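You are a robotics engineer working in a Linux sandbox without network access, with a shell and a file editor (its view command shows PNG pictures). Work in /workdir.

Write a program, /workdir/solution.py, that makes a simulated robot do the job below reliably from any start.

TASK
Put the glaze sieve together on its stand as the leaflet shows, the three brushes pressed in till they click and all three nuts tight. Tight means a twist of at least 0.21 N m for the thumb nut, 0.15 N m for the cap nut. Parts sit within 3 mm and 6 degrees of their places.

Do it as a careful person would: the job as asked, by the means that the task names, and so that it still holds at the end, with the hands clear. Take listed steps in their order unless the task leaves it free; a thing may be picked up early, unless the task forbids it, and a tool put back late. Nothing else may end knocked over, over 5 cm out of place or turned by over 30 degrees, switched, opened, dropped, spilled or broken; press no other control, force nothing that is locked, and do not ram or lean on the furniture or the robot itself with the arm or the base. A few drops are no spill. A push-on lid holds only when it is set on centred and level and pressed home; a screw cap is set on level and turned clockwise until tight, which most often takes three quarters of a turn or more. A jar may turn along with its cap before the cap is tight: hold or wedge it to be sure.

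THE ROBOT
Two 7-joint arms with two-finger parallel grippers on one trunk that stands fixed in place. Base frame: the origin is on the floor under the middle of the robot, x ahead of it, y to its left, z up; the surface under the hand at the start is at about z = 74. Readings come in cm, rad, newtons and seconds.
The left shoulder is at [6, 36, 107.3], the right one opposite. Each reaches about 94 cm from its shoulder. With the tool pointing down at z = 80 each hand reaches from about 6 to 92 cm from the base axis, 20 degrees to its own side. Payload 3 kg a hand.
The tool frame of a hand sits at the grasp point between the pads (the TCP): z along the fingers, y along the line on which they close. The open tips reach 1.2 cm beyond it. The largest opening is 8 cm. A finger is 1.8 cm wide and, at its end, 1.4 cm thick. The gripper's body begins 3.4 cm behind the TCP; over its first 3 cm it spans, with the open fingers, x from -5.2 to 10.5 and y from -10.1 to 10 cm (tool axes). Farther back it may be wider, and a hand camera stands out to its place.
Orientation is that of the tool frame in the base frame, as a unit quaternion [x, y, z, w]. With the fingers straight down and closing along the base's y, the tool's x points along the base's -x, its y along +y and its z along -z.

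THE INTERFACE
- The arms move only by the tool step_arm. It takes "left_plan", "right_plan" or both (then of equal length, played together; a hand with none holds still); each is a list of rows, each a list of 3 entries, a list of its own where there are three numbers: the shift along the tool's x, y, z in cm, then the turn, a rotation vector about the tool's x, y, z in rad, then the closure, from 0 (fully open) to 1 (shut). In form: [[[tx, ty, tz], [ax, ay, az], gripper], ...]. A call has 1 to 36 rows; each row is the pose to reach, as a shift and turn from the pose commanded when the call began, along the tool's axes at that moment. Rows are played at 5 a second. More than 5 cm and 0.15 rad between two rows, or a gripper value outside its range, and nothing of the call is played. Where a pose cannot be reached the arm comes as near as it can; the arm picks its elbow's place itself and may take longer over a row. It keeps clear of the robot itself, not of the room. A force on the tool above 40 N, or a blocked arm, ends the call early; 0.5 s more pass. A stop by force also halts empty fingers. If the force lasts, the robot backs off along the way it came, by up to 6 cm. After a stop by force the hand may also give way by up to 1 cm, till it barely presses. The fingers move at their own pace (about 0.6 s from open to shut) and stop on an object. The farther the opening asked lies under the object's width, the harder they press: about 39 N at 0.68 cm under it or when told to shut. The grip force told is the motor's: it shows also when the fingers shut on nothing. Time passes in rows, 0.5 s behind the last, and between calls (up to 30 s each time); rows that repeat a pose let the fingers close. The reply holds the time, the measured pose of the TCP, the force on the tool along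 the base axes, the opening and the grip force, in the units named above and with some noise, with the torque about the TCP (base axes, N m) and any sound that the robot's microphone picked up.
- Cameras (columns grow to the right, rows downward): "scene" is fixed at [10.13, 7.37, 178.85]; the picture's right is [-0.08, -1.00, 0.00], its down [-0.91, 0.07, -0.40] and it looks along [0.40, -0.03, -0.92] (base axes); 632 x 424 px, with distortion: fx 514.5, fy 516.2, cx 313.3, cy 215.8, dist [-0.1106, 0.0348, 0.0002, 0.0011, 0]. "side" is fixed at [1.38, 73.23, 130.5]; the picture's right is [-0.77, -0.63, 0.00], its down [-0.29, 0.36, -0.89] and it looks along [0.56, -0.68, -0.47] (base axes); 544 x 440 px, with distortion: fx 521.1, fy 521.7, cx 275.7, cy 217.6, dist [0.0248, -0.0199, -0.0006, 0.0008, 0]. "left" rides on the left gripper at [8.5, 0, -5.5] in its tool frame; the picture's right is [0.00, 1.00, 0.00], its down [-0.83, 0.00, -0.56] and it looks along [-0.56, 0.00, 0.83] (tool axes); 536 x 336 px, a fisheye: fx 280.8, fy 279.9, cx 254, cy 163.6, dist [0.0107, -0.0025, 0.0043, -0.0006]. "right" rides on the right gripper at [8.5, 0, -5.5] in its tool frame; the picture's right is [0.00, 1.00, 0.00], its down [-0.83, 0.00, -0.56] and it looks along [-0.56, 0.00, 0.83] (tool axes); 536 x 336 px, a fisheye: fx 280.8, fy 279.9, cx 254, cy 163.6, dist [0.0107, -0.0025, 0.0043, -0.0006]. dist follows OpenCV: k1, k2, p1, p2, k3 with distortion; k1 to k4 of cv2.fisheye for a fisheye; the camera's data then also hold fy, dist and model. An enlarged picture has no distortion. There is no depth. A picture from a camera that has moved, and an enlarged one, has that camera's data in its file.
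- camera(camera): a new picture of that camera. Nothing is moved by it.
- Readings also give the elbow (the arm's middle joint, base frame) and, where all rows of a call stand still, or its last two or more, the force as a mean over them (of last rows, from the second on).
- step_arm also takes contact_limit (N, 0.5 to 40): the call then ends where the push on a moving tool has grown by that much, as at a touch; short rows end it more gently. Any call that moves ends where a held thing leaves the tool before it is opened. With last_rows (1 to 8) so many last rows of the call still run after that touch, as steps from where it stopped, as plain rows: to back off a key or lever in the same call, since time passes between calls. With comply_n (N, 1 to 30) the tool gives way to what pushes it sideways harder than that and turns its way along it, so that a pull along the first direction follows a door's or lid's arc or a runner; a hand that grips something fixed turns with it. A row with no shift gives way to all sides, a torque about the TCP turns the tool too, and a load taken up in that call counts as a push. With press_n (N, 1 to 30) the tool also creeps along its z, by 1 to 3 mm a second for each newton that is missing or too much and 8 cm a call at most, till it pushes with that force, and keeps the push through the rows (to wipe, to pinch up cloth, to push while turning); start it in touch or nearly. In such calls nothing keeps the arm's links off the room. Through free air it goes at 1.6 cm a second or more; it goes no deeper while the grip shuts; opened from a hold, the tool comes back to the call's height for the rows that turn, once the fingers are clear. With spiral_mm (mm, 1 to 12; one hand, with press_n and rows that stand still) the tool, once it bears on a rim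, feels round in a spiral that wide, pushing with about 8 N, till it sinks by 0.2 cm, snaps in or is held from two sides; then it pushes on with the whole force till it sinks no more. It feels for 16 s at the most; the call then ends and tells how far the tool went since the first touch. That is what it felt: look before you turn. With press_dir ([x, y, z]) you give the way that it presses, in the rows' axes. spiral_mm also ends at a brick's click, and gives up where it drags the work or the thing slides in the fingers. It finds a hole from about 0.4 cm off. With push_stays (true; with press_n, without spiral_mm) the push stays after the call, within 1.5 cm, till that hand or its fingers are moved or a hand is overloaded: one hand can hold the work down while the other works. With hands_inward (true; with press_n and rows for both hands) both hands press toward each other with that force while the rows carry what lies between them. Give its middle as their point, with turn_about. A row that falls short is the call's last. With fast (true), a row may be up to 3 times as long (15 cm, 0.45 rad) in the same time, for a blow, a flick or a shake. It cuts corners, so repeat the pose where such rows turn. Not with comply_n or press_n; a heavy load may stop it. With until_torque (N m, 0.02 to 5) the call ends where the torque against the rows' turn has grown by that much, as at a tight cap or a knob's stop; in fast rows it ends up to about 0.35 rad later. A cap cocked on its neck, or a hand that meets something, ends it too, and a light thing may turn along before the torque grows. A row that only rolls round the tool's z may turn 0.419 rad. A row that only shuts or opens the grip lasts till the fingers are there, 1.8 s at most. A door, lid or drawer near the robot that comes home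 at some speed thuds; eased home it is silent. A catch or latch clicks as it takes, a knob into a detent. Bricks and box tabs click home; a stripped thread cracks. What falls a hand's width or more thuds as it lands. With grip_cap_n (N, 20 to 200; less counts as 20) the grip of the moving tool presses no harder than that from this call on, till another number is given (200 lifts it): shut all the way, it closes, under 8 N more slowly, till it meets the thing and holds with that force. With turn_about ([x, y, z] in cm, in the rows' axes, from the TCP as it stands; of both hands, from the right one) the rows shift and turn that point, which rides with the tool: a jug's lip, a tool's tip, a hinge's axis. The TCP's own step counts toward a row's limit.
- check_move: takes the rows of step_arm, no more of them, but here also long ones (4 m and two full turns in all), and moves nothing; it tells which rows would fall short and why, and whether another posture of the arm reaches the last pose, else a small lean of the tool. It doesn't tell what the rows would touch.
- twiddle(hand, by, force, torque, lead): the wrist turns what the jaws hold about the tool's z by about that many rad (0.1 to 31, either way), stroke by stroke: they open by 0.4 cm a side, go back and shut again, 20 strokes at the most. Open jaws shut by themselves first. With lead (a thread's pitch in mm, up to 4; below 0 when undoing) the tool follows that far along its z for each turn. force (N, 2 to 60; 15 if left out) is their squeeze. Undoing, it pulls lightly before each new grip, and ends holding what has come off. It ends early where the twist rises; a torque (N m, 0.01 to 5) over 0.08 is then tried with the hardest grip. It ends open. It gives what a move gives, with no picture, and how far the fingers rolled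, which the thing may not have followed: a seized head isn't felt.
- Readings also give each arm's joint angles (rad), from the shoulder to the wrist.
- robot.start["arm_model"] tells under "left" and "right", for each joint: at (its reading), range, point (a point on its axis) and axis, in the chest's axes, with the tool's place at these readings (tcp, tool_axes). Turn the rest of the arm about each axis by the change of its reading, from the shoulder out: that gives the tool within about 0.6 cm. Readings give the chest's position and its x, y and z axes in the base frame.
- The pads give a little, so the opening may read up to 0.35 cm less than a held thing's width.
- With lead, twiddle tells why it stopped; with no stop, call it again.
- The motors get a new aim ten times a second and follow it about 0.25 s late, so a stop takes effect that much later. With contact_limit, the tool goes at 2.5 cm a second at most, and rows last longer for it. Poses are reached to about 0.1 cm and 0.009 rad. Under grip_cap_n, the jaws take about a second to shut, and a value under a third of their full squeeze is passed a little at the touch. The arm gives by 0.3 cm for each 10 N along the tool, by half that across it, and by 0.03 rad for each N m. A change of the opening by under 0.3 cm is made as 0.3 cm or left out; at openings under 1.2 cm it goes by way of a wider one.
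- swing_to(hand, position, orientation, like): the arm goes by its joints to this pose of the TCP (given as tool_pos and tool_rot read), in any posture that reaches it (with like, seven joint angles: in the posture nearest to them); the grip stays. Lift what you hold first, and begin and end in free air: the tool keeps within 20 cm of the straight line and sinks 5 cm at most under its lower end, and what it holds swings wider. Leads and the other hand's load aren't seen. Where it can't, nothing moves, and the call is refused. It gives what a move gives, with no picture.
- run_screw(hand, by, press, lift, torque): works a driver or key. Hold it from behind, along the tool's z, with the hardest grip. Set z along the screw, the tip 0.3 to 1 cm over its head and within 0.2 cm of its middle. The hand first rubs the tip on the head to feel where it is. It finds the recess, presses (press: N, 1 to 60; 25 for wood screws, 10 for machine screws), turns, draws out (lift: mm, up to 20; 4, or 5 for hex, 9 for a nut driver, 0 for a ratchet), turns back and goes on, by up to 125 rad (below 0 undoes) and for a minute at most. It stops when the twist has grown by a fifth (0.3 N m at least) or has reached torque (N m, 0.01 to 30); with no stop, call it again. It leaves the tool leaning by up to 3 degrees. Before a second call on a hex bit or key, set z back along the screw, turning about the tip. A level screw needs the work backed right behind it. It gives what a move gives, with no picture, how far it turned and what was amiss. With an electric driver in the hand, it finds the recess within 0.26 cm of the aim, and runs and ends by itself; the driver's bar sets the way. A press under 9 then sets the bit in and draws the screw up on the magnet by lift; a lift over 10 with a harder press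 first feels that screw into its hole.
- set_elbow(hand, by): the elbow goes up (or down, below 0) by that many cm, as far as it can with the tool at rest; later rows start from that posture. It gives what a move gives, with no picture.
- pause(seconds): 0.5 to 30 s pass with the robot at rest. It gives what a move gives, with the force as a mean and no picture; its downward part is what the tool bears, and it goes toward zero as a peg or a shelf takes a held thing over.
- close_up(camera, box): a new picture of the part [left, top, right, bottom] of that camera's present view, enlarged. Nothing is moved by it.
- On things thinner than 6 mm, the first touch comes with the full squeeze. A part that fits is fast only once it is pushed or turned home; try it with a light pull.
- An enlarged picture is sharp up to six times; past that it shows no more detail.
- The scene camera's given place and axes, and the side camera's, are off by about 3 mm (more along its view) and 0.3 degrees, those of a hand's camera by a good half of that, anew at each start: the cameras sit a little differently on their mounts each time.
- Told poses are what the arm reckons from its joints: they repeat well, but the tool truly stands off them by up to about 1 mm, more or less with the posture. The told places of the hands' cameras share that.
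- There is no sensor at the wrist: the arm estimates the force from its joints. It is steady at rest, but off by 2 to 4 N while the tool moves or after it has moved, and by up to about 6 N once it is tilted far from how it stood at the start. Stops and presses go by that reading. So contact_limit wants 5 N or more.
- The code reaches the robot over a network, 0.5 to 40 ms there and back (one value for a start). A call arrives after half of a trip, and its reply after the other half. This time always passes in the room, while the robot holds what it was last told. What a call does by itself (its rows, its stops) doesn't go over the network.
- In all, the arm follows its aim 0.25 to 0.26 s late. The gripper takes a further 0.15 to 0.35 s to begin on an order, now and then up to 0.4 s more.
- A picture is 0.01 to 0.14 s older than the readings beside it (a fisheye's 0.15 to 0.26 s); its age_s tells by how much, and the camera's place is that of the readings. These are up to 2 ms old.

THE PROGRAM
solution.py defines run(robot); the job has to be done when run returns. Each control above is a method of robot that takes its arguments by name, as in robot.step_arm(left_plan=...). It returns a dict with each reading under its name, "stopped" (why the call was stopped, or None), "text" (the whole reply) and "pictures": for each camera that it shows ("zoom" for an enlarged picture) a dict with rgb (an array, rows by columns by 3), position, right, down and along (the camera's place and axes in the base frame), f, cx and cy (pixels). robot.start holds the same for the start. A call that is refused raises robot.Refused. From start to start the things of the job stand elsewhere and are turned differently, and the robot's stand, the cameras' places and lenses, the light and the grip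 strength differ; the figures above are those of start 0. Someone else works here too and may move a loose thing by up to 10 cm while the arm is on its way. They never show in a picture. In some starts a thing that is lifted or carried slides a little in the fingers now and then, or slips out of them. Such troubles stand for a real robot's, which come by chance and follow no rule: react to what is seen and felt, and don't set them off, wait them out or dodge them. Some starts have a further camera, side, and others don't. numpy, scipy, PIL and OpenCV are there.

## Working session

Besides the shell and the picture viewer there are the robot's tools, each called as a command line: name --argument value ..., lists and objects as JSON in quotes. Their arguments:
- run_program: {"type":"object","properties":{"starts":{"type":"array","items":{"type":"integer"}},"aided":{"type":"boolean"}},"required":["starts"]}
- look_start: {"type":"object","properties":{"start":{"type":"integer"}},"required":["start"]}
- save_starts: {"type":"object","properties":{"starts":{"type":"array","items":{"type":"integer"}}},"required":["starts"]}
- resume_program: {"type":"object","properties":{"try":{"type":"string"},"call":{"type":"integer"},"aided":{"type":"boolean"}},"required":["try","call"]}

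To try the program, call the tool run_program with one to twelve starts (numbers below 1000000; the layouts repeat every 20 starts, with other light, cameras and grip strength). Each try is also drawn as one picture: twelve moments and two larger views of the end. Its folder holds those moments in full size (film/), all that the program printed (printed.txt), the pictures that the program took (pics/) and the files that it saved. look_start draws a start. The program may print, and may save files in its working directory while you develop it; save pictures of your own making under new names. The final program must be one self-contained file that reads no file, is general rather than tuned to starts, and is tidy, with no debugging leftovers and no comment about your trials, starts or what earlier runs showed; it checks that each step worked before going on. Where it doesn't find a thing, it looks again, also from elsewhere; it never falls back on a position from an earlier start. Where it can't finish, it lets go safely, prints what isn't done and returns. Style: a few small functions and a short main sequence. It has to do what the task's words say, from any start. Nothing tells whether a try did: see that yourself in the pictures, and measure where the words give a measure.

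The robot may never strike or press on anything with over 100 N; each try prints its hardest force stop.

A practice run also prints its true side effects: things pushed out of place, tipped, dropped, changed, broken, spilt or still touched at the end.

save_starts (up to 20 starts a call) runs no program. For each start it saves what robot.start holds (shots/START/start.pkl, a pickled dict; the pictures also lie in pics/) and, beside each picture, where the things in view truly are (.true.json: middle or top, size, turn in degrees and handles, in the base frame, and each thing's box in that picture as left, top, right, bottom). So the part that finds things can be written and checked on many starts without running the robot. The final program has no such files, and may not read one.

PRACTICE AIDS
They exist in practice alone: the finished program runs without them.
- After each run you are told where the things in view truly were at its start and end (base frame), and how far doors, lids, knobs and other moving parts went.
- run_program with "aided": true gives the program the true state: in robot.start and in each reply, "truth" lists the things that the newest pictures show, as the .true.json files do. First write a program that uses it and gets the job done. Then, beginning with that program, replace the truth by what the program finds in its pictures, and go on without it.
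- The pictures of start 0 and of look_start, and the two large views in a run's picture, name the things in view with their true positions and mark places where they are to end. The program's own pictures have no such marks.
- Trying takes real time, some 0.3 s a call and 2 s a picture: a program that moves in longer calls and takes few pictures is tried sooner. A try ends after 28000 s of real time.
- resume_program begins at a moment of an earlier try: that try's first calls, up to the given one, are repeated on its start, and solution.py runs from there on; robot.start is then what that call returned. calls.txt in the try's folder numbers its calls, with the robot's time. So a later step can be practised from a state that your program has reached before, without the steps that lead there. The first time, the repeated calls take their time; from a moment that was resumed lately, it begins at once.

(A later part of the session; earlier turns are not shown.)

run_program --starts '[103,109,112,115]' --aided true

```text
start 103: the program ran to its end; ended at 327 s after 249 calls; force stops 0; side effects: none; picture: runs/032_start103/film.png
truly, at the start (base frame, cm): mesh screen middle [47.4, 21.7, 75.8], turned 177.0 degrees; brush rotor middle [35.3, -29.8, 78.9], turned -66.0 degrees; sieve hopper middle [64.8, 14.8, 77.0], turned -106.0 degrees; sieve bridge middle [49.6, -39.6, 74.6], turned -92.0 degrees; brass bush middle [41.5, -41.8, 75.1], turned 61.0 degrees; sieve crank middle [62.7, -19.7, 76.3], turned 52.0 degrees; sieve brush middle [41.9, -3.9, 75.7], turned 15.0 degrees; sieve brush middle [37.0, -8.4, 75.7], turned 79.0 degrees; sieve brush middle [58.7, -32.1, 75.7], turned -149.0 degrees; thumb nut middle [67.0, -10.0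, 74.7], turned 107.0 degrees; thumb nut middle [43.2, 4.7, 74.7], turned 90.0 degrees; cap nut middle [31.8, -0.1, 74.9], turned -104.0 degrees; catch bowl middle [52.6, -5.3, 76.3], turned -6.0 degrees; leaflet middle [84.6, -10.3, 87.3], turned -95.0 degrees
truly, at the end (base frame, cm): mesh screen middle [52.6, -5.3, 82.2], turned 167.0 degrees; brush rotor middle [35.5, -45.6, 78.9], turned -85.0 degrees; sieve hopper middle [64.8, 14.8, 77.0], turned -106.0 degrees; sieve bridge middle [49.6, -39.6, 74.6], turned -92.0 degrees; brass bush middle [41.5, -41.9, 75.1], turned 63.0 degrees; sieve crank middle [62.7, -19.7, 76.3], turned 52.0 degrees; sieve brush middle [41.9, -3.9, 75.7], turned 15.0 degrees; sieve brush middle [37.0, -8.4, 75.7], turned 79.0 degrees; sieve brush middle [58.7, -32.1, 75.7], turned -149.0 degrees; thumb nut middle [67.0, -10.0, 74.7], turned 107.0 degrees; thumb nut middle [43.2, 4.7, 74.7], turned 90.0 degrees; cap nut middle [31.8, -0.1, 74.9], turned -104.0 degrees
Stopped: the rotor is nowhere to be seen. Not done: rotor, brush 1, brush 2, brush 3, hopper, bridge, bush, left thumb nut, right thumb nut, crank, cap nut.
real 413 s

start 109: the program ran to its end; ended at 612 s after 469 calls; force stops 0; side effects: none; picture: runs/032_start109/film.png
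truly, at the start (base frame, cm): mesh screen middle [48.3, 28.8, 75.8], turned 98.0 degrees; brush rotor middle [44.7, -12.8, 78.9], turned -4.0 degrees; sieve hopper middle [68.2, 31.4, 77.0], turned 92.0 degrees; sieve bridge middle [71.6, -24.9, 74.6], turned -97.0 degrees; brass bush middle [59.7, -25.3, 75.1], turned 77.0 degrees; sieve crank middle [85.7, -24.2, 76.3], turned -160.0 degrees; sieve brush middle [42.1, -24.2, 75.7], turned -106.0 degrees; sieve brush middle [53.0, -33.9, 75.7], turned 165.0 degrees; sieve brush middle [73.2, -4.3, 75.7], turned -53.0 degrees; thumb nut middle [48.2, 9.9, 74.7], turned -39.0 degrees; thumb nut middle [55.0, -13.6, 74.7], turned 105.0 degrees; cap nut middle [45.5, 5.2, 74.9], turned -3.0 degrees; catch bowl middle [63.1, 4.3, 76.3], turned -5.0 degrees
truly, at the end (base frame, cm): mesh screen middle [63.0, 4.2, 82.2], turned 85.0 degrees; brush rotor middle [63.5, 4.8, 87.1], turned -37.0 degrees; sieve hopper middle [68.2, 31.4, 77.0], turned 92.0 degrees; sieve bridge middle [71.6, -24.9, 74.6], turned -97.0 degrees; brass bush middle [59.7, -25.3, 75.1], turned 77.0 degrees; sieve crank middle [85.7, -24.2, 76.3], turned -160.0 degrees; sieve brush middle [65.0, 6.8, 82.6], turned 139.0 degrees; sieve brush middle [53.1, -22.8, 75.3], turned -135.0 degrees; sieve brush middle [74.2, -3.5, 75.3], turned -65.0 degrees; thumb nut middle [48.2, 9.9, 74.7], turned -39.0 degrees; thumb nut middle [55.2, -13.8, 74.7], turned 106.0 degrees; cap nut middle [45.5, 5.2, 74.9], turned -3.0 degrees
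Stopped: the brush is nowhere to be seen. Not done: brush 2, brush 3, hopper, bridge, bush, left thumb nut, right thumb nut, crank, cap nut.
real 625 s

start 112: the program ran to its end; ended at 369 s after 266 calls; force stops 0; side effects: none; picture: runs/032_start112/film.png
truly, at the start (base frame, cm): mesh screen middle [46.8, 28.5, 75.8], turned -151.0 degrees; brush rotor middle [40.3, -24.5, 78.9], turned -163.0 degrees; sieve hopper middle [66.3, 26.1, 77.0], turned 101.0 degrees; sieve bridge middle [75.4, -34.6, 74.6], turned -91.0 degrees; brass bush middle [47.2, -15.2, 75.1], turned -61.0 degrees; sieve crank middle [66.9, -29.4, 76.3], turned -20.0 degrees; sieve brush middle [73.4, -6.1, 75.7], turned 167.0 degrees; sieve brush middle [50.2, -25.7, 75.7], turned -34.0 degrees; sieve brush middle [55.0, -41.2, 75.7], turned 84.0 degrees; thumb nut middle [72.8, -0.6, 74.7], turned -18.0 degrees; thumb nut middle [41.8, -9.9, 74.7], turned -85.0 degrees; cap nut middle [49.5, -36.6, 74.9], turned 130.0 degrees; catch bowl middle [61.0, -2.1, 76.3], turned -3.0 degrees
truly, at the end (base frame, cm): mesh screen middle [61.0, -2.1, 82.2], turned -146.0 degrees; brush rotor middle [43.9, -19.9, 79.6], turned -167.0 degrees; sieve hopper middle [66.3, 26.1, 77.0], turned 101.0 degrees; sieve bridge middle [75.4, -34.6, 74.6], turned -91.0 degrees; brass bush middle [47.3, -15.0, 75.1], turned -61.0 degrees; sieve crank middle [66.9, -29.4, 76.3], turned -20.0 degrees; sieve brush middle [73.4, -6.1, 75.7], turned 167.0 degrees; sieve brush middle [50.2, -25.7, 75.7], turned -34.0 degrees; sieve brush middle [55.0, -41.2, 75.7], turned 84.0 degrees; thumb nut middle [44.2, 9.5, 74.7], turned 112.0 degrees; thumb nut middle [41.8, -9.9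, 74.7], turned -85.0 degrees; cap nut middle [49.5, -36.6, 74.9], turned 130.0 degrees
Stopped: the rotor is nowhere to be seen. Not done: rotor, brush 1, brush 2, brush 3, hopper, bridge, bush, left thumb nut, right thumb nut, crank, cap nut.
real 440 s

start 115: the program ran to its end; ended at 712 s after 554 calls; force stops 1, the hardest at 40 N; side effects: none; picture: runs/032_start115/film.png
truly, at the start (base frame, cm): mesh screen middle [43.0, 28.6, 75.8], turned 159.0 degrees; brush rotor middle [38.4, -10.7, 78.9], turned 177.0 degrees; sieve hopper middle [63.3, 36.3, 77.0], turned 163.0 degrees; sieve bridge middle [60.8, -28.5, 74.6], turned 97.0 degrees; brass bush middle [26.4, -10.5, 75.1], turned 21.0 degrees; sieve crank middle [36.6, -32.2, 76.3], turned -66.0 degrees; sieve brush middle [59.8, 10.4, 75.7], turned 178.0 degrees; sieve brush middle [38.1, -18.3, 75.7], turned 76.0 degrees; sieve brush middle [52.9, -34.8, 75.7], turned 75.0 degrees; thumb nut middle [67.1, 6.7, 74.7], turned -101.0 degrees; thumb nut middle [61.3, -7.0, 74.7], turned 1.0 degrees; cap nut middle [39.6, 5.2, 74.9], turned -119.0 degrees; leaflet middle [82.2, -10.6, 87.3], turned -100.0 degrees
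truly, at the end (base frame, cm): mesh screen middle [51.9, -0.1, 82.2], turned 110.0 degrees; brush rotor middle [52.3, -0.8, 87.1], turned -151.0 degrees; sieve hopper middle [63.3, 36.3, 77.0], turned 163.0 degrees; sieve bridge middle [60.8, -28.5, 74.6], turned 97.0 degrees; brass bush middle [26.4, -10.5, 75.1], turned 21.0 degrees; sieve crank middle [36.6, -32.2, 76.3], turned -66.0 degrees; sieve brush middle [61.0, 9.1, 75.3], turned -143.0 degrees; sieve brush middle [53.6, 2.7, 82.6], turned 84.0 degrees; sieve brush middle [48.6, 0.0, 82.6], turned -124.0 degrees; thumb nut middle [67.1, 6.7, 74.7], turned -101.0 degrees; thumb nut middle [61.3, -7.0, 74.7], turned 1.0 degrees; cap nut middle [39.6, 5.2, 74.9], turned -119.0 degrees
Stopped: the brush is nowhere to be seen. Not done: brush 3, hopper, bridge, bush, left thumb nut, right thumb nut, crank, cap nut.
real 716 s
```

```bash
cd /workdir; wc -l src/*.py; grep -c . /tmp/b0 /tmp/b1; grep FAIL /tmp/b0 /tmp/b1
```

```text
  348 src/a_geo.py
  201 src/b_vision.py
  193 src/c_arm.py
  640 src/d_job.py
 1382 total
/tmp/b0:33
/tmp/b1:34
/tmp/b0:42 R-35>BR>R-20>BR>R-35(8)>BR>R-24>BR>R-10>BU>R-24>BR>R-24>BR>sc:l0 ro:r0 br:l10 br:l10 br:r10 ho:l55 br:r-24 bu:r-20 th:r0 th:FAIL[78. -2.][13. -2.] cr:r0 ca:l-35
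/tmp/b0:46 R10>BR>L-45>HO>R-45>HO>R-45>HO>R45>HO>sc:r0 R0(10)>CA>R-45>HO>R45>HO>R45>HO>R45>HO>ro:r0 br:r10 br:r-35 br:FAIL[53. -3.][-14.   9.] ho:r55 br:r-24 bu:r0 th:l-10 th:r0 cr:r-20 ca:l-20
/tmp/b0:64 R-10>BR>R-20(11)>TH>sc:l-10 ro:r-10 br:l10 br:r10 br:r10 ho:l55(7) br:r-24(8) bu:r-10 th:l0 th:FAIL[83.  5.][15.  8.] cr:l0>cr>r0 ca:l-10
/tmp/b0:74 R20(8)>BR>sc:l0 ro:r-20 br:l10 br:l10 br:r10 ho:l55 br:FAIL[79. -4.][12. -5.] bu:r-10 th:l0 th:r0 cr:r10 ca:r-10
/tmp/b0:76 sc:l0 ro:l0 br:l10 br:l10 br:r10 ho:l55 br:FAIL[78.  4.][ 14. -13.] bu:r-20 th:l-10 th:l10 cr:r-10(8) ca:l10
/tmp/b0:82 R-20>BR>R-20>BR>sc:l0 ro:l0 br:l10 br:l10 br:r-20>br>l10 ho:l55 br:r-24(7) bu:r-20 th:l-10 th:FAIL[81. 10.][13. -1.] cr:r-20 ca:l0
/tmp/b1:21 L0>CR>sc:l0 ro:r-10 br:l10 br:r20 br:r10 ho:l55 br:slide[-2. -1.],r(23)>slide[-2. -1.],r(21)>r-24(9) bu:FAIL[82. -1.][17. -6.] th:l0 th:r0 cr:r0 ca:l-10
/tmp/b1:41 L-10>CR>L-20>CA>sc:l0 ro:r-20 br:l10 br:l10 br:r10 ho:l55 br:r-24(9) bu:FAIL[82.  1.][16. -5.] th:l-10 th:r0 cr:l0 ca:l-20
```

```bash
cd /workdir && cat src/a_geo.py src/b_vision.py
```

```text
"""Assembles the glaze sieve on its stand, in the order of the leaflet.

Lengths are in cm and angles in degrees; a pose is a 4x4 matrix. Every thing is described by one
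solid model, which serves to find it in pictures, to tell what hides what, and to keep the hands clear.
"""
from collections import Counter
from contextlib import suppress
from dataclasses import dataclass, replace
from functools import lru_cache
from itertools import combinations, islice, product
from operator import attrgetter, itemgetter

import cv2
import numpy as np
from numpy.linalg import inv, norm
from scipy.spatial import ConvexHull
from scipy.spatial.transform import Rotation

TABLE = 74.0
first, by_cost = itemgetter(0), attrgetter("cost")


class Trouble(Exception):
    """A step did not work."""


# ---------------------------------------------------------------- poses

def pose(at=(0, 0, 0), yaw=0.0, tilt=0.0, spin=0.0):
    """A frame at a point, turned about z, then about its own y, then about its own z."""
    frame = np.eye(4)
    frame[:3, :3] = Rotation.from_euler("ZYZ", [yaw, tilt, spin], degrees=True).as_matrix()
    frame[:3, 3] = at
    return frame


def moved(frame, points):
    return np.asarray(points, float) @ frame[:3, :3].T + frame[:3, 3]


def raised(frame, height):
    return pose((0, 0, height)) @ frame


def gap(a, b):
    return norm(a[:3, 3] - b[:3, 3])


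def unit(v):
    return v / (norm(v, axis=-1, keepdims=True) + 1e-12)


def heading(yaw):
    return np.array([np.cos(np.radians(yaw)), np.sin(np.radians(yaw)), 0.0])


def bearing(v):
    return np.degrees(np.arctan2(v[1], v[0]))


def yaw_of(frame):
    return bearing(frame[:3, 1]) - 90


def tilt_of(frame):
    return np.degrees(np.arccos(np.clip(frame[2, 2], -1, 1)))


def wrap(angle, period=360):
    return (angle + period / 2) % period - period / 2


# ---------------------------------------------------------------- solids

class Round:
    """An upright cylinder or cone (r may be a pair: below, above). A cut is open above, and below at the foot."""

    def __init__(self, z0, z1, r, colour=None, at=(0, 0), cut=False):
        self.z, self.r = np.array([z0, z1], float), np.broadcast_to(r, 2).astype(float)
        self.at, self.colour, self.cut = np.array([*at, 0.0]), colour, cut
        self.bottom, self.top = (z0 or -3, z1 + 3) if cut else (z0, z1)

    def distance(self, p):
        radius = np.interp(p[..., 2], self.z, self.r)
        side = np.hypot(p[..., 0] - self.at[0], p[..., 1] - self.at[1]) - radius
        ends = np.maximum(self.bottom - p[..., 2], p[..., 2] - self.top)
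        return np.where((side > 0) & (ends > 0), np.hypot(side, ends), np.maximum(side, ends))

    def ring(self, z, r, step):
        a = np.linspace(0, 2 * np.pi, int(2 * np.pi * r / step) + 4, endpoint=False)
        out = np.c_[np.cos(a), np.sin(a), 0 * a]
        return self.at + r * out + (0, 0, z), np.cross((0, 0, 1), out)

    def edges(self, step, eye):
        """Points and directions of the two rims and of the two outlines seen from the eye."""
        lines = [self.ring(z, r, step) for z, r in zip(self.z, self.r)]
        away = eye - self.at - (0, 0, self.z[0])
        reach = self.r[0] + np.diff(self.r)[0] / np.diff(self.z)[0] * away[2]
        if abs(reach) < norm(away[:2]) and not self.cut:
            half = np.degrees(np.arccos(reach / norm(away[:2])))
            for out in (heading(bearing(away) - half), heading(bearing(away) + half)):
                lines.append(line(*(self.at + r * out + (0, 0, z) for z, r in zip(self.z, self.r)), step))
        return lines

    def surface(self, step):
        outline = [(0, self.z[0]), *zip(self.r, self.z), (0, self.z[1])]
        rings = [p for a, b in zip(outline, outline[1:])
                 for p in np.linspace(a, b, int(norm(np.subtract(a, b)) / step) + 2)]
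        return np.vstack([self.ring(z, r, step)[0] for r, z in rings])


class Hull:
    """The convex solid round some corners. A cut goes right through along z."""

    def __init__(self, corners, colour=None, cut=False):
        self.hull, self.colour, self.cut = ConvexHull(corners), colour, cut
        planes = np.unique(self.hull.equations.round(6), axis=0)
        self.planes = planes[planes[:, 2] == 0] if cut else planes

    def distance(self, p):
        return (p @ self.planes[:, :3].T + self.planes[:, 3]).max(axis=-1)

    def edges(self, step, eye):
        hull = self.hull
        return [line(*hull.points[np.delete(face, k)], step)
                for i, face in enumerate(hull.simplices) for k, j in enumerate(hull.neighbors[i])
                if i < j and hull.equations[i, :3] @ hull.equations[j, :3] < 0.6]

    def surface(self, step):
        points = []
        for corners in self.hull.points[self.hull.simplices]:
            n = int(norm(corners - np.roll(corners, 1, axis=0), axis=1).max() / step) + 1
            points.append(np.array([(i, j, n - i - j) for i in range(n + 1) for j in range(n + 1 - i)]) @ corners / n)
        return np.vstack(points)


def line(a, b, step):
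    n = int(norm(b - a) / step) + 1
    return a + np.outer((np.arange(n) + 0.5) / n, b - a), np.tile(unit(b - a), (n, 1))


def box(x, y, z, colour=None, cut=False):
    return Hull(list(product(x, y, z)), colour, cut)


def both(a):
    return -a, a


class Shape:
    """Solids that are added or cut away in their order."""

    def __init__(self, *solids):
        self.solids = solids
        self.colour = next((solid.colour for solid in solids if solid.colour), None)
        self.low, self.high = self.surface().min(axis=0), self.surface().max(axis=0)
        self.middle = (self.low + self.high) / 2
        self.radius = norm(self.surface() - self.middle, axis=1).max()

    def distance(self, p):
        d = np.full(p.shape[:-1], 99.0)
        for solid in self.solids:
            d = np.maximum(d, -solid.distance(p)) if solid.cut else np.minimum(d, solid.distance(p))
        return d

    def edges(self, step, eye):
        lines = [edge for solid in self.solids for edge in solid.edges(step, eye)]
        points, directions = (np.vstack(column) for column in zip(*lines))
        keep = thinned(points, step / 4)
        keep = keep[abs(self.distance(points[keep])) < 0.02]
        return points[keep], directions[keep]

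    @lru_cache(maxsize=None)
    def surface(self, step=0.5, colour=None):
        points = np.vstack([s.surface(step) for s in self.solids if colour in (None, s.colour)])
        points = points[abs(self.distance(points)) < 0.02]
        return points[thinned(points, step / 2)]


def thinned(points, step):
    return np.unique(np.round(points / step), axis=0, return_index=True)[1]


# ---------------------------------------------------------------- the things

POST = 9.7
RING_OUT = 3.3
KNOB = 5.2
RINGS = [RING_OUT * heading(a)[:2] for a in (0, 120, 240)]

STAND = Shape(
    Round(5.6, 7, 7.6, "green"), box(both(2), both(11.1), (5.6, 7), "green"),
    Round(6.4, 7, 6.2, cut=True), Round(0, 6.4, 5.3, cut=True), Round(0, 4.6, (3.2, 6.25)),
    *(solid for side in both(1) for solid in (
        box(both(5.5), (8.6 * side, 12 * side), (0, 0.6), "green"),
        box(both(2), (8.9 * side, 11.1 * side), (0.6, 5.6), "green"),
        Round(7, 13, 0.8, at=(0, POST * side)), Round(13, 15.45, 0.4, at=(0, POST * side)),
        Round(15.45, 15.6, (0.4, 0.3), at=(0, POST * side)))))
SCREEN = Shape(
    Round(0, 1.3, 6.1), Round(1.3, 1.4, (6.1, 6.0)), Round(0.4, 1.4, 5.3, "yellow", cut=True),
    Round(0.4, 1.8, 1.1), Round(1.8, 3.4, 0.6), Round(3.4, 3.6, (0.6, 0.45)))
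ROTOR = Shape(
    *(Round(0, 0.7, 1.68, "orange", at) for at in RINGS), *(Round(0, 0.7, 1.17, at=at, cut=True) for at in RINGS),
    Round(0, 2.45, 1.2, "orange"), Round(2.45, 2.75, (1.2, 0.85), "orange"), Round(2.75, 7.5, 0.7),
    box(both(0.5), both(0.5), (7.5, 8.47)), box(both(0.38), both(0.38), (8.3, 8.6)), Round(8.6, 9.7, 0.3))
BRUSH = Shape(
    Round(0, 1.05, (1.0, 1.05)), Round(1.05, 1.95, 1.1), Round(1.95, 3.2, 1.4, "blue"),
    Round(3.2, 3.35, (1.4, 1.25), "blue"))
HOPPER = Shape(
    Round(0, 1.4, 6.6, "white"), Round(1.4, 6, (6.6, 7.8), "white"),
    Round(0, 1.4, 6.2, "white", cut=True), Round(1.4, 6, (6.2, 7.4), "white", cut=True))
BRIDGE = Shape(
    box(both(11.2), both(1.7), (0, 1.2), "white"), Round(0, 1.2, 1.13, cut=True),
    *(Round(0, 1.2, 0.5, at=(x, 0), cut=True) for x in both(POST)))
BUSH = Shape(Round(0, 1.2, 1.08, "yellow"), Round(1.2, 2.2, 1.5, "yellow"), Round(0, 2.2, 0.76, cut=True))
NUT = Shape(Round(0, 0.42, 0.8, "black"), Round(0.42, 1.5, 1.48, "black"), Round(0, 1.5, 0.4, cut=True))
CRANK = Shape(
    Hull([(x, side * y, z) for x, y in ((-1.15, 0.8), (-0.7, 1.15), (5.7, 0.9), (6.25, 0.5))
          for side in both(1) for z in (0, 1.2)], "red"),
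    box(both(0.54), both(0.54), (0, 1.2), cut=True), Round(1.2, 4.1, 0.85, at=(KNOB, 0)),
    Round(4.1, 4.6, (0.85, 0.6), at=(KNOB, 0)))
CAP = Shape(Round(0, 0.42, 0.8, "yellow"), Round(0.42, 1.7, 1.27, "yellow"))

# What rises over the stand once a part is on.
OUTLINES = {"rotor": Shape(Round(8, 18, 0.8)), "hopper": Shape(Round(7, 13, 7.8)),
            "bridge": Shape(box(both(1.7), both(11.2), (13, 15.8))), "crank": Shape(Round(15.7, 20.3, 6.2))}


def panel(across, up):
    """The wedge under a rectangle of the leaflet's sloping face."""
    face = moved(pose(tilt=-55), list(product(up, across, [0])))
    return Hull(np.r_[face, face * (1, 1, 0)])


LEAFLET = Shape(panel(both(21), (0, 29.7)), panel(both(10.25), (0.7, 26.3)), panel((0, 20.5), (0.7, 26.3)),
                panel(both(20.5), (9.2, 17.8)))


def pads(width):
    return Shape(*(box(both(0.9), (side * width / 2, side * (width / 2 + 0.94)), (-0.47, 1.01)) for side in both(1)))


@lru_cache(maxsize=None)
def gripper(width):
    """A hand with this opening, in its tool frame."""
    def finger(side):
        def section(z, half, inner, outer):
            return [(x, side * (width / 2 + y), z) for x in both(half) for y in (inner, outer)]
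        return (Hull(section(1.15, 0.9, 0, 1.45) + section(-0.8, 0.9, 0, 1.45)),
                Hull(section(-0.8, 0.9, 0.7, 1.45) + section(-2.5, 1.05, 1.7, 2.6)),
                Hull(section(-2.5, 1.05, 1.0, 2.6) + section(-3.4, 1.05, 1.0, 2.6)))

    def profile(outline, half):
        return Hull([(x, y, z) for x, z in outline for y in both(half)])

    return Shape(
        *finger(-1), *finger(1),
        profile([(side * x, z) for x, z in ((2.05, -3.4), (2.6, -8), (3.15, -9.3), (3.15, -11.3)) for side in both(1)], 10.2),
        Round(-26, -11.2, 4.6), box(both(3.3), (0, 9.2), (-15, -11.3)), box((-5.2, -2.8), both(1.25), (-8.2, -4.6)),
        profile([(9.3, -4.8), (10.9, -7), (8.9, -8.4), (7.2, -6.3)], 1.3),
        profile([(2.6, -8.9), (2.9, -9.9), (8.2, -7.9), (7.8, -6.8)], 0.5))


WRIST = Shape(Round(-5.8, 9, 5.4), Round(9, 13.3, (5.4, 4.4)), box((0, 20), both(5.4), (-5.8, 12)))


def distance_to(things, points, most=2.0):
    """How far each point lies from the nearest of the things, given as (shape, pose)."""
    flat = points.reshape(-1, 3)
    nearest = np.full(len(flat), most)
    for shape, frame in things:
        local = moved(inv(frame), flat)
        near = (abs(local - shape.middle) < shape.high - shape.middle + most).all(axis=1)
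        if near.any():
            nearest[near] = np.minimum(nearest[near], shape.distance(local[near]))
    return nearest.reshape(points.shape[:-1])


@dataclass(eq=False)
class Grip:
    """A pose of the hand in a part's frame. Only a fitting grip serves to set the part in."""
    hand: np.ndarray
    width: float
    cost: float
    fitting: bool

    @property
    def opening(self):
        return max(self.width + 1.2, 2.2)


def grips(width, tips, leans=(-35, -20, -10, 0, 10, 20, 30, 40, 55), x=0.0, yaws=(0,), cost=0.0, fitting=True):
    """Grips that lean about the line of closing, with the finger tips this high over the part's foot."""
    return [Grip(pose((x, 0, tips + heading(abs(lean)) @ (1.15, 0.9, 0)), yaw, 180 + lean),
                 width, cost + abs(lean) / 15, fitting) for lean in leans for yaw in yaws]


def sideways(plain):
    """The same grips with the hand tipped toward one finger, for tight places."""
    return [Grip(grip.hand @ pose(yaw=90, tilt=roll, spin=-90), grip.width, grip.cost + 4, False)
            for grip in plain for roll in both(8)]


def small_grips(width, tips, waist):
    """The grips for a small round part; the last ones take it at its waist when it stands on its head."""
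    return [*grips(width, tips), *sideways(grips(width, tips)),
            *(Grip(pose((0, 0, waist), 0, lean) @ pose((0, 0, -0.3)), width, abs(lean - 45) / 15, False)
              for lean in (-35, 35, 45, 55))]


@dataclass(eq=False)
class Kind:
    name: str
    shape: Shape
    period: int     # it looks the same when turned by so much; 0 if it is round
    seat: float     # the height of its foot over the table once it is set in
    rise: float     # how far above that it begins to go in
    grips: list
    toppled: tuple  # the other ways in which it can lie, as (tilt, spin)

    def alike(self, frame):
        return [frame @ pose(yaw=spin) for spin in range(0, 360, self.period or 10)]

    def lying(self, yaw, tilt=0, spin=0):
        """Its pose when it rests on z = 0 with its middle over the origin."""
        turn = pose(yaw=yaw, tilt=tilt, spin=spin)
        x, y, _ = moved(turn, self.shape.middle)
        return pose((-x, -y, -moved(turn, self.shape.surface())[:, 2].min())) @ turn

    def turns(self, tilt=0, spin=0):
        period = 360 if tilt % 180 else self.period
        return [self.lying(yaw, tilt, spin) for yaw in np.arange(0, period or 1, 35 / self.shape.radius)]


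ROUND = range(0, 360, 10)
ON_SIDE_OR_HEAD = ((90, 0), (180, 0))
KINDS = {kind.name: kind for kind in (
    Kind("screen", SCREEN, 0, 6.4, 0.6, grips(1.15, 2.05, (-20, -10, 0, 10, 20, 30)), ()),
    Kind("rotor", ROTOR, 120, 8.2, 1.8, grips(1.35, 5.7, yaws=range(0, 120, 10)), ((108.6, 60),)),
    Kind("brush", BRUSH, 0, 6.95, 1.95, small_grips(2.7, 2.2, 2.2), ON_SIDE_OR_HEAD),
    Kind("hopper", HOPPER, 0, 7.0, 0.8, grips(0.4, 4.5, (-45, 45, 55), 7.5, both(90)), ()),
    Kind("bridge", BRIDGE, 180, 13.0, 2.6, grips(3.4, 0.2, [35], 1) + grips(3.4, 0.2, [-24], -1.6, cost=2), ()),
    Kind("bush", BUSH, 0, 13.0, 4.9, small_grips(2.95, 1.35, 1.4), ON_SIDE_OR_HEAD),
    Kind("thumb nut", NUT, 0, 15.0, 0.6, small_grips(2.9, 0.3, 0.8), ON_SIDE_OR_HEAD),
    Kind("crank", CRANK, 360, 15.7, 2.2,
         grips(2.15, 0.2, (-20, -10, 0, 10), 0.6) + grips(1.7, 2.5, x=KNOB, yaws=ROUND, fitting=False),
         ((90, 90), (90, -90))),
    Kind("cap nut", CAP, 0, 17.4, 0.5, small_grips(2.5, 0.4, 0.9), ON_SIDE_OR_HEAD))}


# ---------------------------------------------------------------- seeing

CELL = 0.2
HUES = {"red": (358, 10, 0.2), "orange": (20, 10, 0.25), "yellow": (44, 14, 0.2), "green": (183, 25, 0.06),
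        "blue": (220, 15, 0.2)}


class Picture:
    """A camera picture that can be read at points of the room."""

    def __init__(self, data, correction=pose(), tint=1):
        self.data, self.eye = data, moved(correction, data["position"])
        self.axes = np.array([data["right"], data["down"], data["along"]]) @ correction[:3, :3].T
        self.rgb = np.float32(data["rgb"] / tint)
        self.size = np.array(self.rgb.shape[1::-1])

    def project(self, points):
        data, seen = self.data, (points - self.eye) @ self.axes.T
        flat = seen[..., :2] / np.maximum(seen[..., 2:], 0.05)
        if "dist" in data:
            r, k = norm(flat, axis=-1, keepdims=True) + 1e-9, data["dist"]
            t = np.arctan(r) if data.get("model") == "fisheye" else np.minimum(r, 1.5)
            flat = flat / r * t * (1 + k[0] * t ** 2 + k[1] * t ** 4)
        return flat * (data["f"], data.get("fy", data["f"])) + (data["cx"], data["cy"])

    def grain(self, point):
        """The size of a pixel at that point."""
        return max((point - self.eye) @ self.axes[2], 1) / self.data["f"]

    def colours(self, grid, blur):
        smooth = cv2.GaussianBlur(self.rgb, (0, 0), blur)
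        return cv2.remap(smooth, np.float32(self.project(grid)), None, cv2.INTER_LINEAR, borderMode=cv2.BORDER_REPLICATE)

    def box(self, point, radius):
        """The part of the picture that shows a ball round that point."""
        middle, half = self.project(point), radius / norm(point - self.eye) * self.data["f"]
        corners = np.clip([middle - half, middle + half], 0, self.size)
        if np.ptp(corners, axis=0).min() < 10:
            raise Trouble("it is out of sight")
        return corners.ravel().tolist()

    def frames(self, points):
        return (abs(self.project(points) - self.size / 2) < self.size / 2 - 3).all(axis=-1)

    def unhidden(self, points, things, depth=20):
        steps = np.r_[0.1, np.arange(0.25, depth, max(0.3, depth / 70))]
        steps = np.minimum(steps, norm(self.eye - points, axis=1, keepdims=True) - 2)
        rays = points[:, None] + steps[..., None] * unit(self.eye - points)[:, None]
        return distance_to(things, rays, 0.1).min(axis=1, initial=1) > -0.02


def colour_cast(data):
    """How a camera tints the grey table."""
    picture, spots = Picture(data), np.array(list(product(range(36, 80, 2), range(-46, 47, 2), [TABLE])))
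    grey = np.median(picture.colours(spots[None, picture.frames(spots)], 1)[0], axis=0)
    return grey / grey.mean()


def likeness(rgb, colour):
    """How much each pixel is of that colour, from 0 to 1."""
    hue, saturation, value = cv2.split(cv2.cvtColor(rgb, cv2.COLOR_RGB2HSV))
    if colour in HUES:
        middle, width, least = HUES[colour]
        return np.exp(-(wrap(hue - middle) / width) ** 4) * np.clip(saturation / least - 1, 0, 1)
    around = cv2.morphologyEx(value, cv2.MORPH_CLOSE if colour == "black" else cv2.MORPH_OPEN, np.ones((25, 25)))
    return np.clip(abs(np.log((value + 1) / (around + 1))) * 6 - 0.6, 0, 1) * (saturation * value < 0.25 * value + 5)


def edge_field(rgb):
    """Edges as complex numbers: twice the angle of their normal, with a length of up to 1."""
    light = np.log(rgb + 25)
    light -= 0.8 * cv2.GaussianBlur(light, (0, 0), 2)
    slope = (cv2.Sobel(light, -1, 1, 0) + 1j * cv2.Sobel(light, -1, 0, 1)) / 8
    return (slope ** 2).sum(axis=2) / ((abs(slope) ** 2).sum(axis=2) + 0.05 ** 2)


def match_map(picture, shape, turns, centre, half):
    """For the places round a centre: how well the shape matches there, and in which of its turns."""
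    level = centre[2] + moved(turns[0], shape.middle)[2]
    depth = picture.eye[2] - level

    def flattened(points):
        on_level = picture.eye + (points - picture.eye) * depth / (picture.eye[2] - points[:, 2:])
        return (on_level - centre)[:, :2] / CELL

    def cues(frame):
        def shown(points):
            return picture.unhidden(moved(frame, points), [(shape, frame)], 2 * shape.radius)
        points, directions = shape.edges(0.25 * shape.radius ** 0.6, moved(inv(frame), picture.eye))
        keep = shown(points)
        at, ahead = (flattened(moved(frame, p[keep])) for p in (points, points + directions / 100))
        yield "edge", at, -(unit(ahead - at) @ (1, -1j)) ** 2 / len(at)
        if shape.colour:
            points = shape.surface(0.6 * shape.radius ** 0.5, shape.colour)
            at = flattened(moved(frame, points[shown(points)]))
            yield "colour", at, np.full(len(at), 1 / max(len(at), 1))

    templates = [list(cues(pose(centre) @ turn)) for turn in turns]
    margin = int(max(abs(at).max(initial=0) for template in templates for _, at, _ in template)) + 2
    span = np.arange(-half - margin, half + margin + 1) * CELL
    grid = np.dstack([*np.meshgrid(span + centre[0], span + centre[1]), np.full((len(span),) * 2, level)])
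    rgb = picture.colours(grid, np.clip(0.6 * CELL / picture.grain(centre), 0.4, 8))
    maps = {"edge": edge_field(rgb), "colour": likeness(rgb, shape.colour)}

    def response(cue, at, weights):
        column, row = np.rint(at).astype(int).T + margin
        windows = np.lib.stride_tricks.sliding_window_view(maps[cue], (2 * half + 1,) * 2)
        found = np.tensordot(weights.astype(maps[cue].dtype), windows[row, column], 1).real
        return found if cue == "edge" else np.interp(found, (0, 0.6), (0.7 if shape.colour == "white" else 0.1, 1))

    scores = np.array([np.prod([response(*cue) for cue in template], axis=0) for template in templates])
    return scores.max(axis=0), scores.argmax(axis=0)


def scan(picture, shape, turns, centre, reach):
    """The likeliest poses of a shape that stands within reach of a centre, the best first."""
    tiles = int(np.ceil(reach / (norm(picture.eye - centre) * min(0.2, 0.5 / shape.middle[2]))))
    half, found = int(reach / tiles / CELL) + 1, []
    for x, y in product(np.arange(1 - tiles, tiles, 2) * reach / tiles, repeat=2):
        tile = centre + np.array((x, y, 0))
        if tiles == 1 or picture.frames(tile + half * CELL * np.array(list(product((-1, 0, 1), (-1, 0, 1), [0])))).any():
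            score, turn = match_map(picture, shape, turns, tile, half)
            for row, column in np.argwhere((score > 0.08) & (score == cv2.dilate(score, np.ones((7, 7))))):
                place = tile + CELL * np.array((column - half, row - half, 0))
                found.append((score[row, column], pose(place) @ turns[turn[row, column]]))
    return sorted(found, key=first, reverse=True)


def candidates(picture, shape, turns, centre, reach, others):
    """The results of a scan that are neither inside other things nor mostly hidden by them."""
    for match, frame in scan(picture, shape, turns, centre, reach):
        if distance_to(others, moved(frame, shape.middle)) > 0.85:
            if picture.unhidden(moved(frame, shape.surface(shape.radius / 2)), others, 35).mean() > 0.35:
                yield match, frame


def edge_marks(picture, shape, frame, others, reach):
    """The shape's visible edge points, the direction across each, and the picture's edges along that."""
    grain = max(picture.grain(moved(frame, shape.middle)), 0.012)
    points, along = shape.edges(0.1 * shape.radius ** 0.5, moved(inv(frame), picture.eye))
    points, along = moved(frame, points), along @ frame[:3, :3].T
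    across = np.cross(along, unit(points - picture.eye))
    keep = picture.frames(points) & (norm(across, axis=1) > 0.3)
    keep[keep] = picture.unhidden(points[keep], [(shape, frame), *others])
    if keep.sum() < 12:
        raise Trouble("it is out of sight")
    points, along, across = points[keep], along[keep], unit(across[keep])
    offsets = np.arange(-reach - 4 * grain, reach + 4 * grain, grain / 2)
    grid = points[:, None] + offsets[:, None] * across[:, None]
    light = np.log(25 + sum(picture.colours(grid + k * grain * along[:, None], 0.8) for k in (-2, 0, 2)) / 3)
    slope = norm(np.gradient(light, axis=1), axis=2)
    peaks = slope * (slope == cv2.dilate(slope, np.ones((1, 7))))
    best = np.argsort(-peaks, axis=1)[:, :6]
    strength = np.take_along_axis(peaks, best, axis=1) ** 2
    return points, across, offsets[best], strength / (strength + 0.015 ** 2), max(1.3 * grain, 0.03)


def fit(picture, shape, frame, spread, others=(), pivot=None):
    """Lays the shape's edges on the picture's. Gives the pose and the share of the edges that were found.

    The spread tells how far off the pose may be: along and about the pivot's x, y and z.
    """
    pivot = pose(frame[:3, 3]) if pivot is None else pivot
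    sigma = np.r_[spread[:3], np.radians(spread[3:])]
    reach = 2 * (sigma[:3].max() + sigma[3:].max() * shape.radius) + 0.1

    def changed(change):
        step = pose(change[:3] * sigma[:3])
        step[:3, :3] = Rotation.from_rotvec(change[3:] * sigma[3:]).as_matrix()
        return pivot @ step @ inv(pivot) @ frame

    change, trials = np.zeros(6), np.r_[np.zeros((1, 6)), np.random.default_rng(0).normal(size=(40, 6))]
    for scale in (1, 0.2):
        points, across, offsets, strength, blur = edge_marks(picture, shape, changed(change), others, reach * scale + 0.05)
        lever = np.c_[across @ pivot[:3, :3], np.cross(points - pivot[:3, 3], across) @ pivot[:3, :3]] * sigma
        offsets = offsets + (lever @ change)[:, None]
        guesses, trust = change + trials * scale, 40 / blur ** 2 / len(points)
        for width in np.r_[np.geomspace(max(reach * scale / 5, blur), blur, 7), blur, blur]:
            miss = offsets - (guesses @ lever.T)[..., None]
            match = strength * np.exp(-0.5 * (miss / width) ** 2)
            miss, match = np.take_along_axis(miss, match.argmax(axis=2)[..., None], 2), match.max(axis=2)
            weighted = trust * match[:, None] * lever.T
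            guesses = guesses + np.linalg.solve(weighted @ lever + np.eye(6), weighted @ miss - guesses[..., None])[..., 0]
        winner = np.argmax(match.mean(axis=1) - (guesses ** 2).sum(axis=1) / 120)
        change = guesses[winner]
    return changed(change), match[winner].mean()


def recognise(picture, kind, centre, reach, others):
    """How surely a part of this kind lies near the centre, from 0 to 1, and its pose."""
    best = 0, None
    for tilt, spin in ((0, 0), *kind.toppled):
        for match, frame in islice(candidates(picture, kind.shape, kind.turns(tilt, spin), centre, reach, others), 2):
            with suppress(Trouble):
                turn = 15 / kind.shape.radius if kind.period or tilt % 180 else 0
                frame, share = fit(picture, kind.shape, frame, (0.15, 0.15, 0, 0, 0, turn), others)
                sure = (match + 2 * share) / 3 - (0.04 if tilt else 0)
                best = max(best, (sure, frame), key=first)
    return best
```

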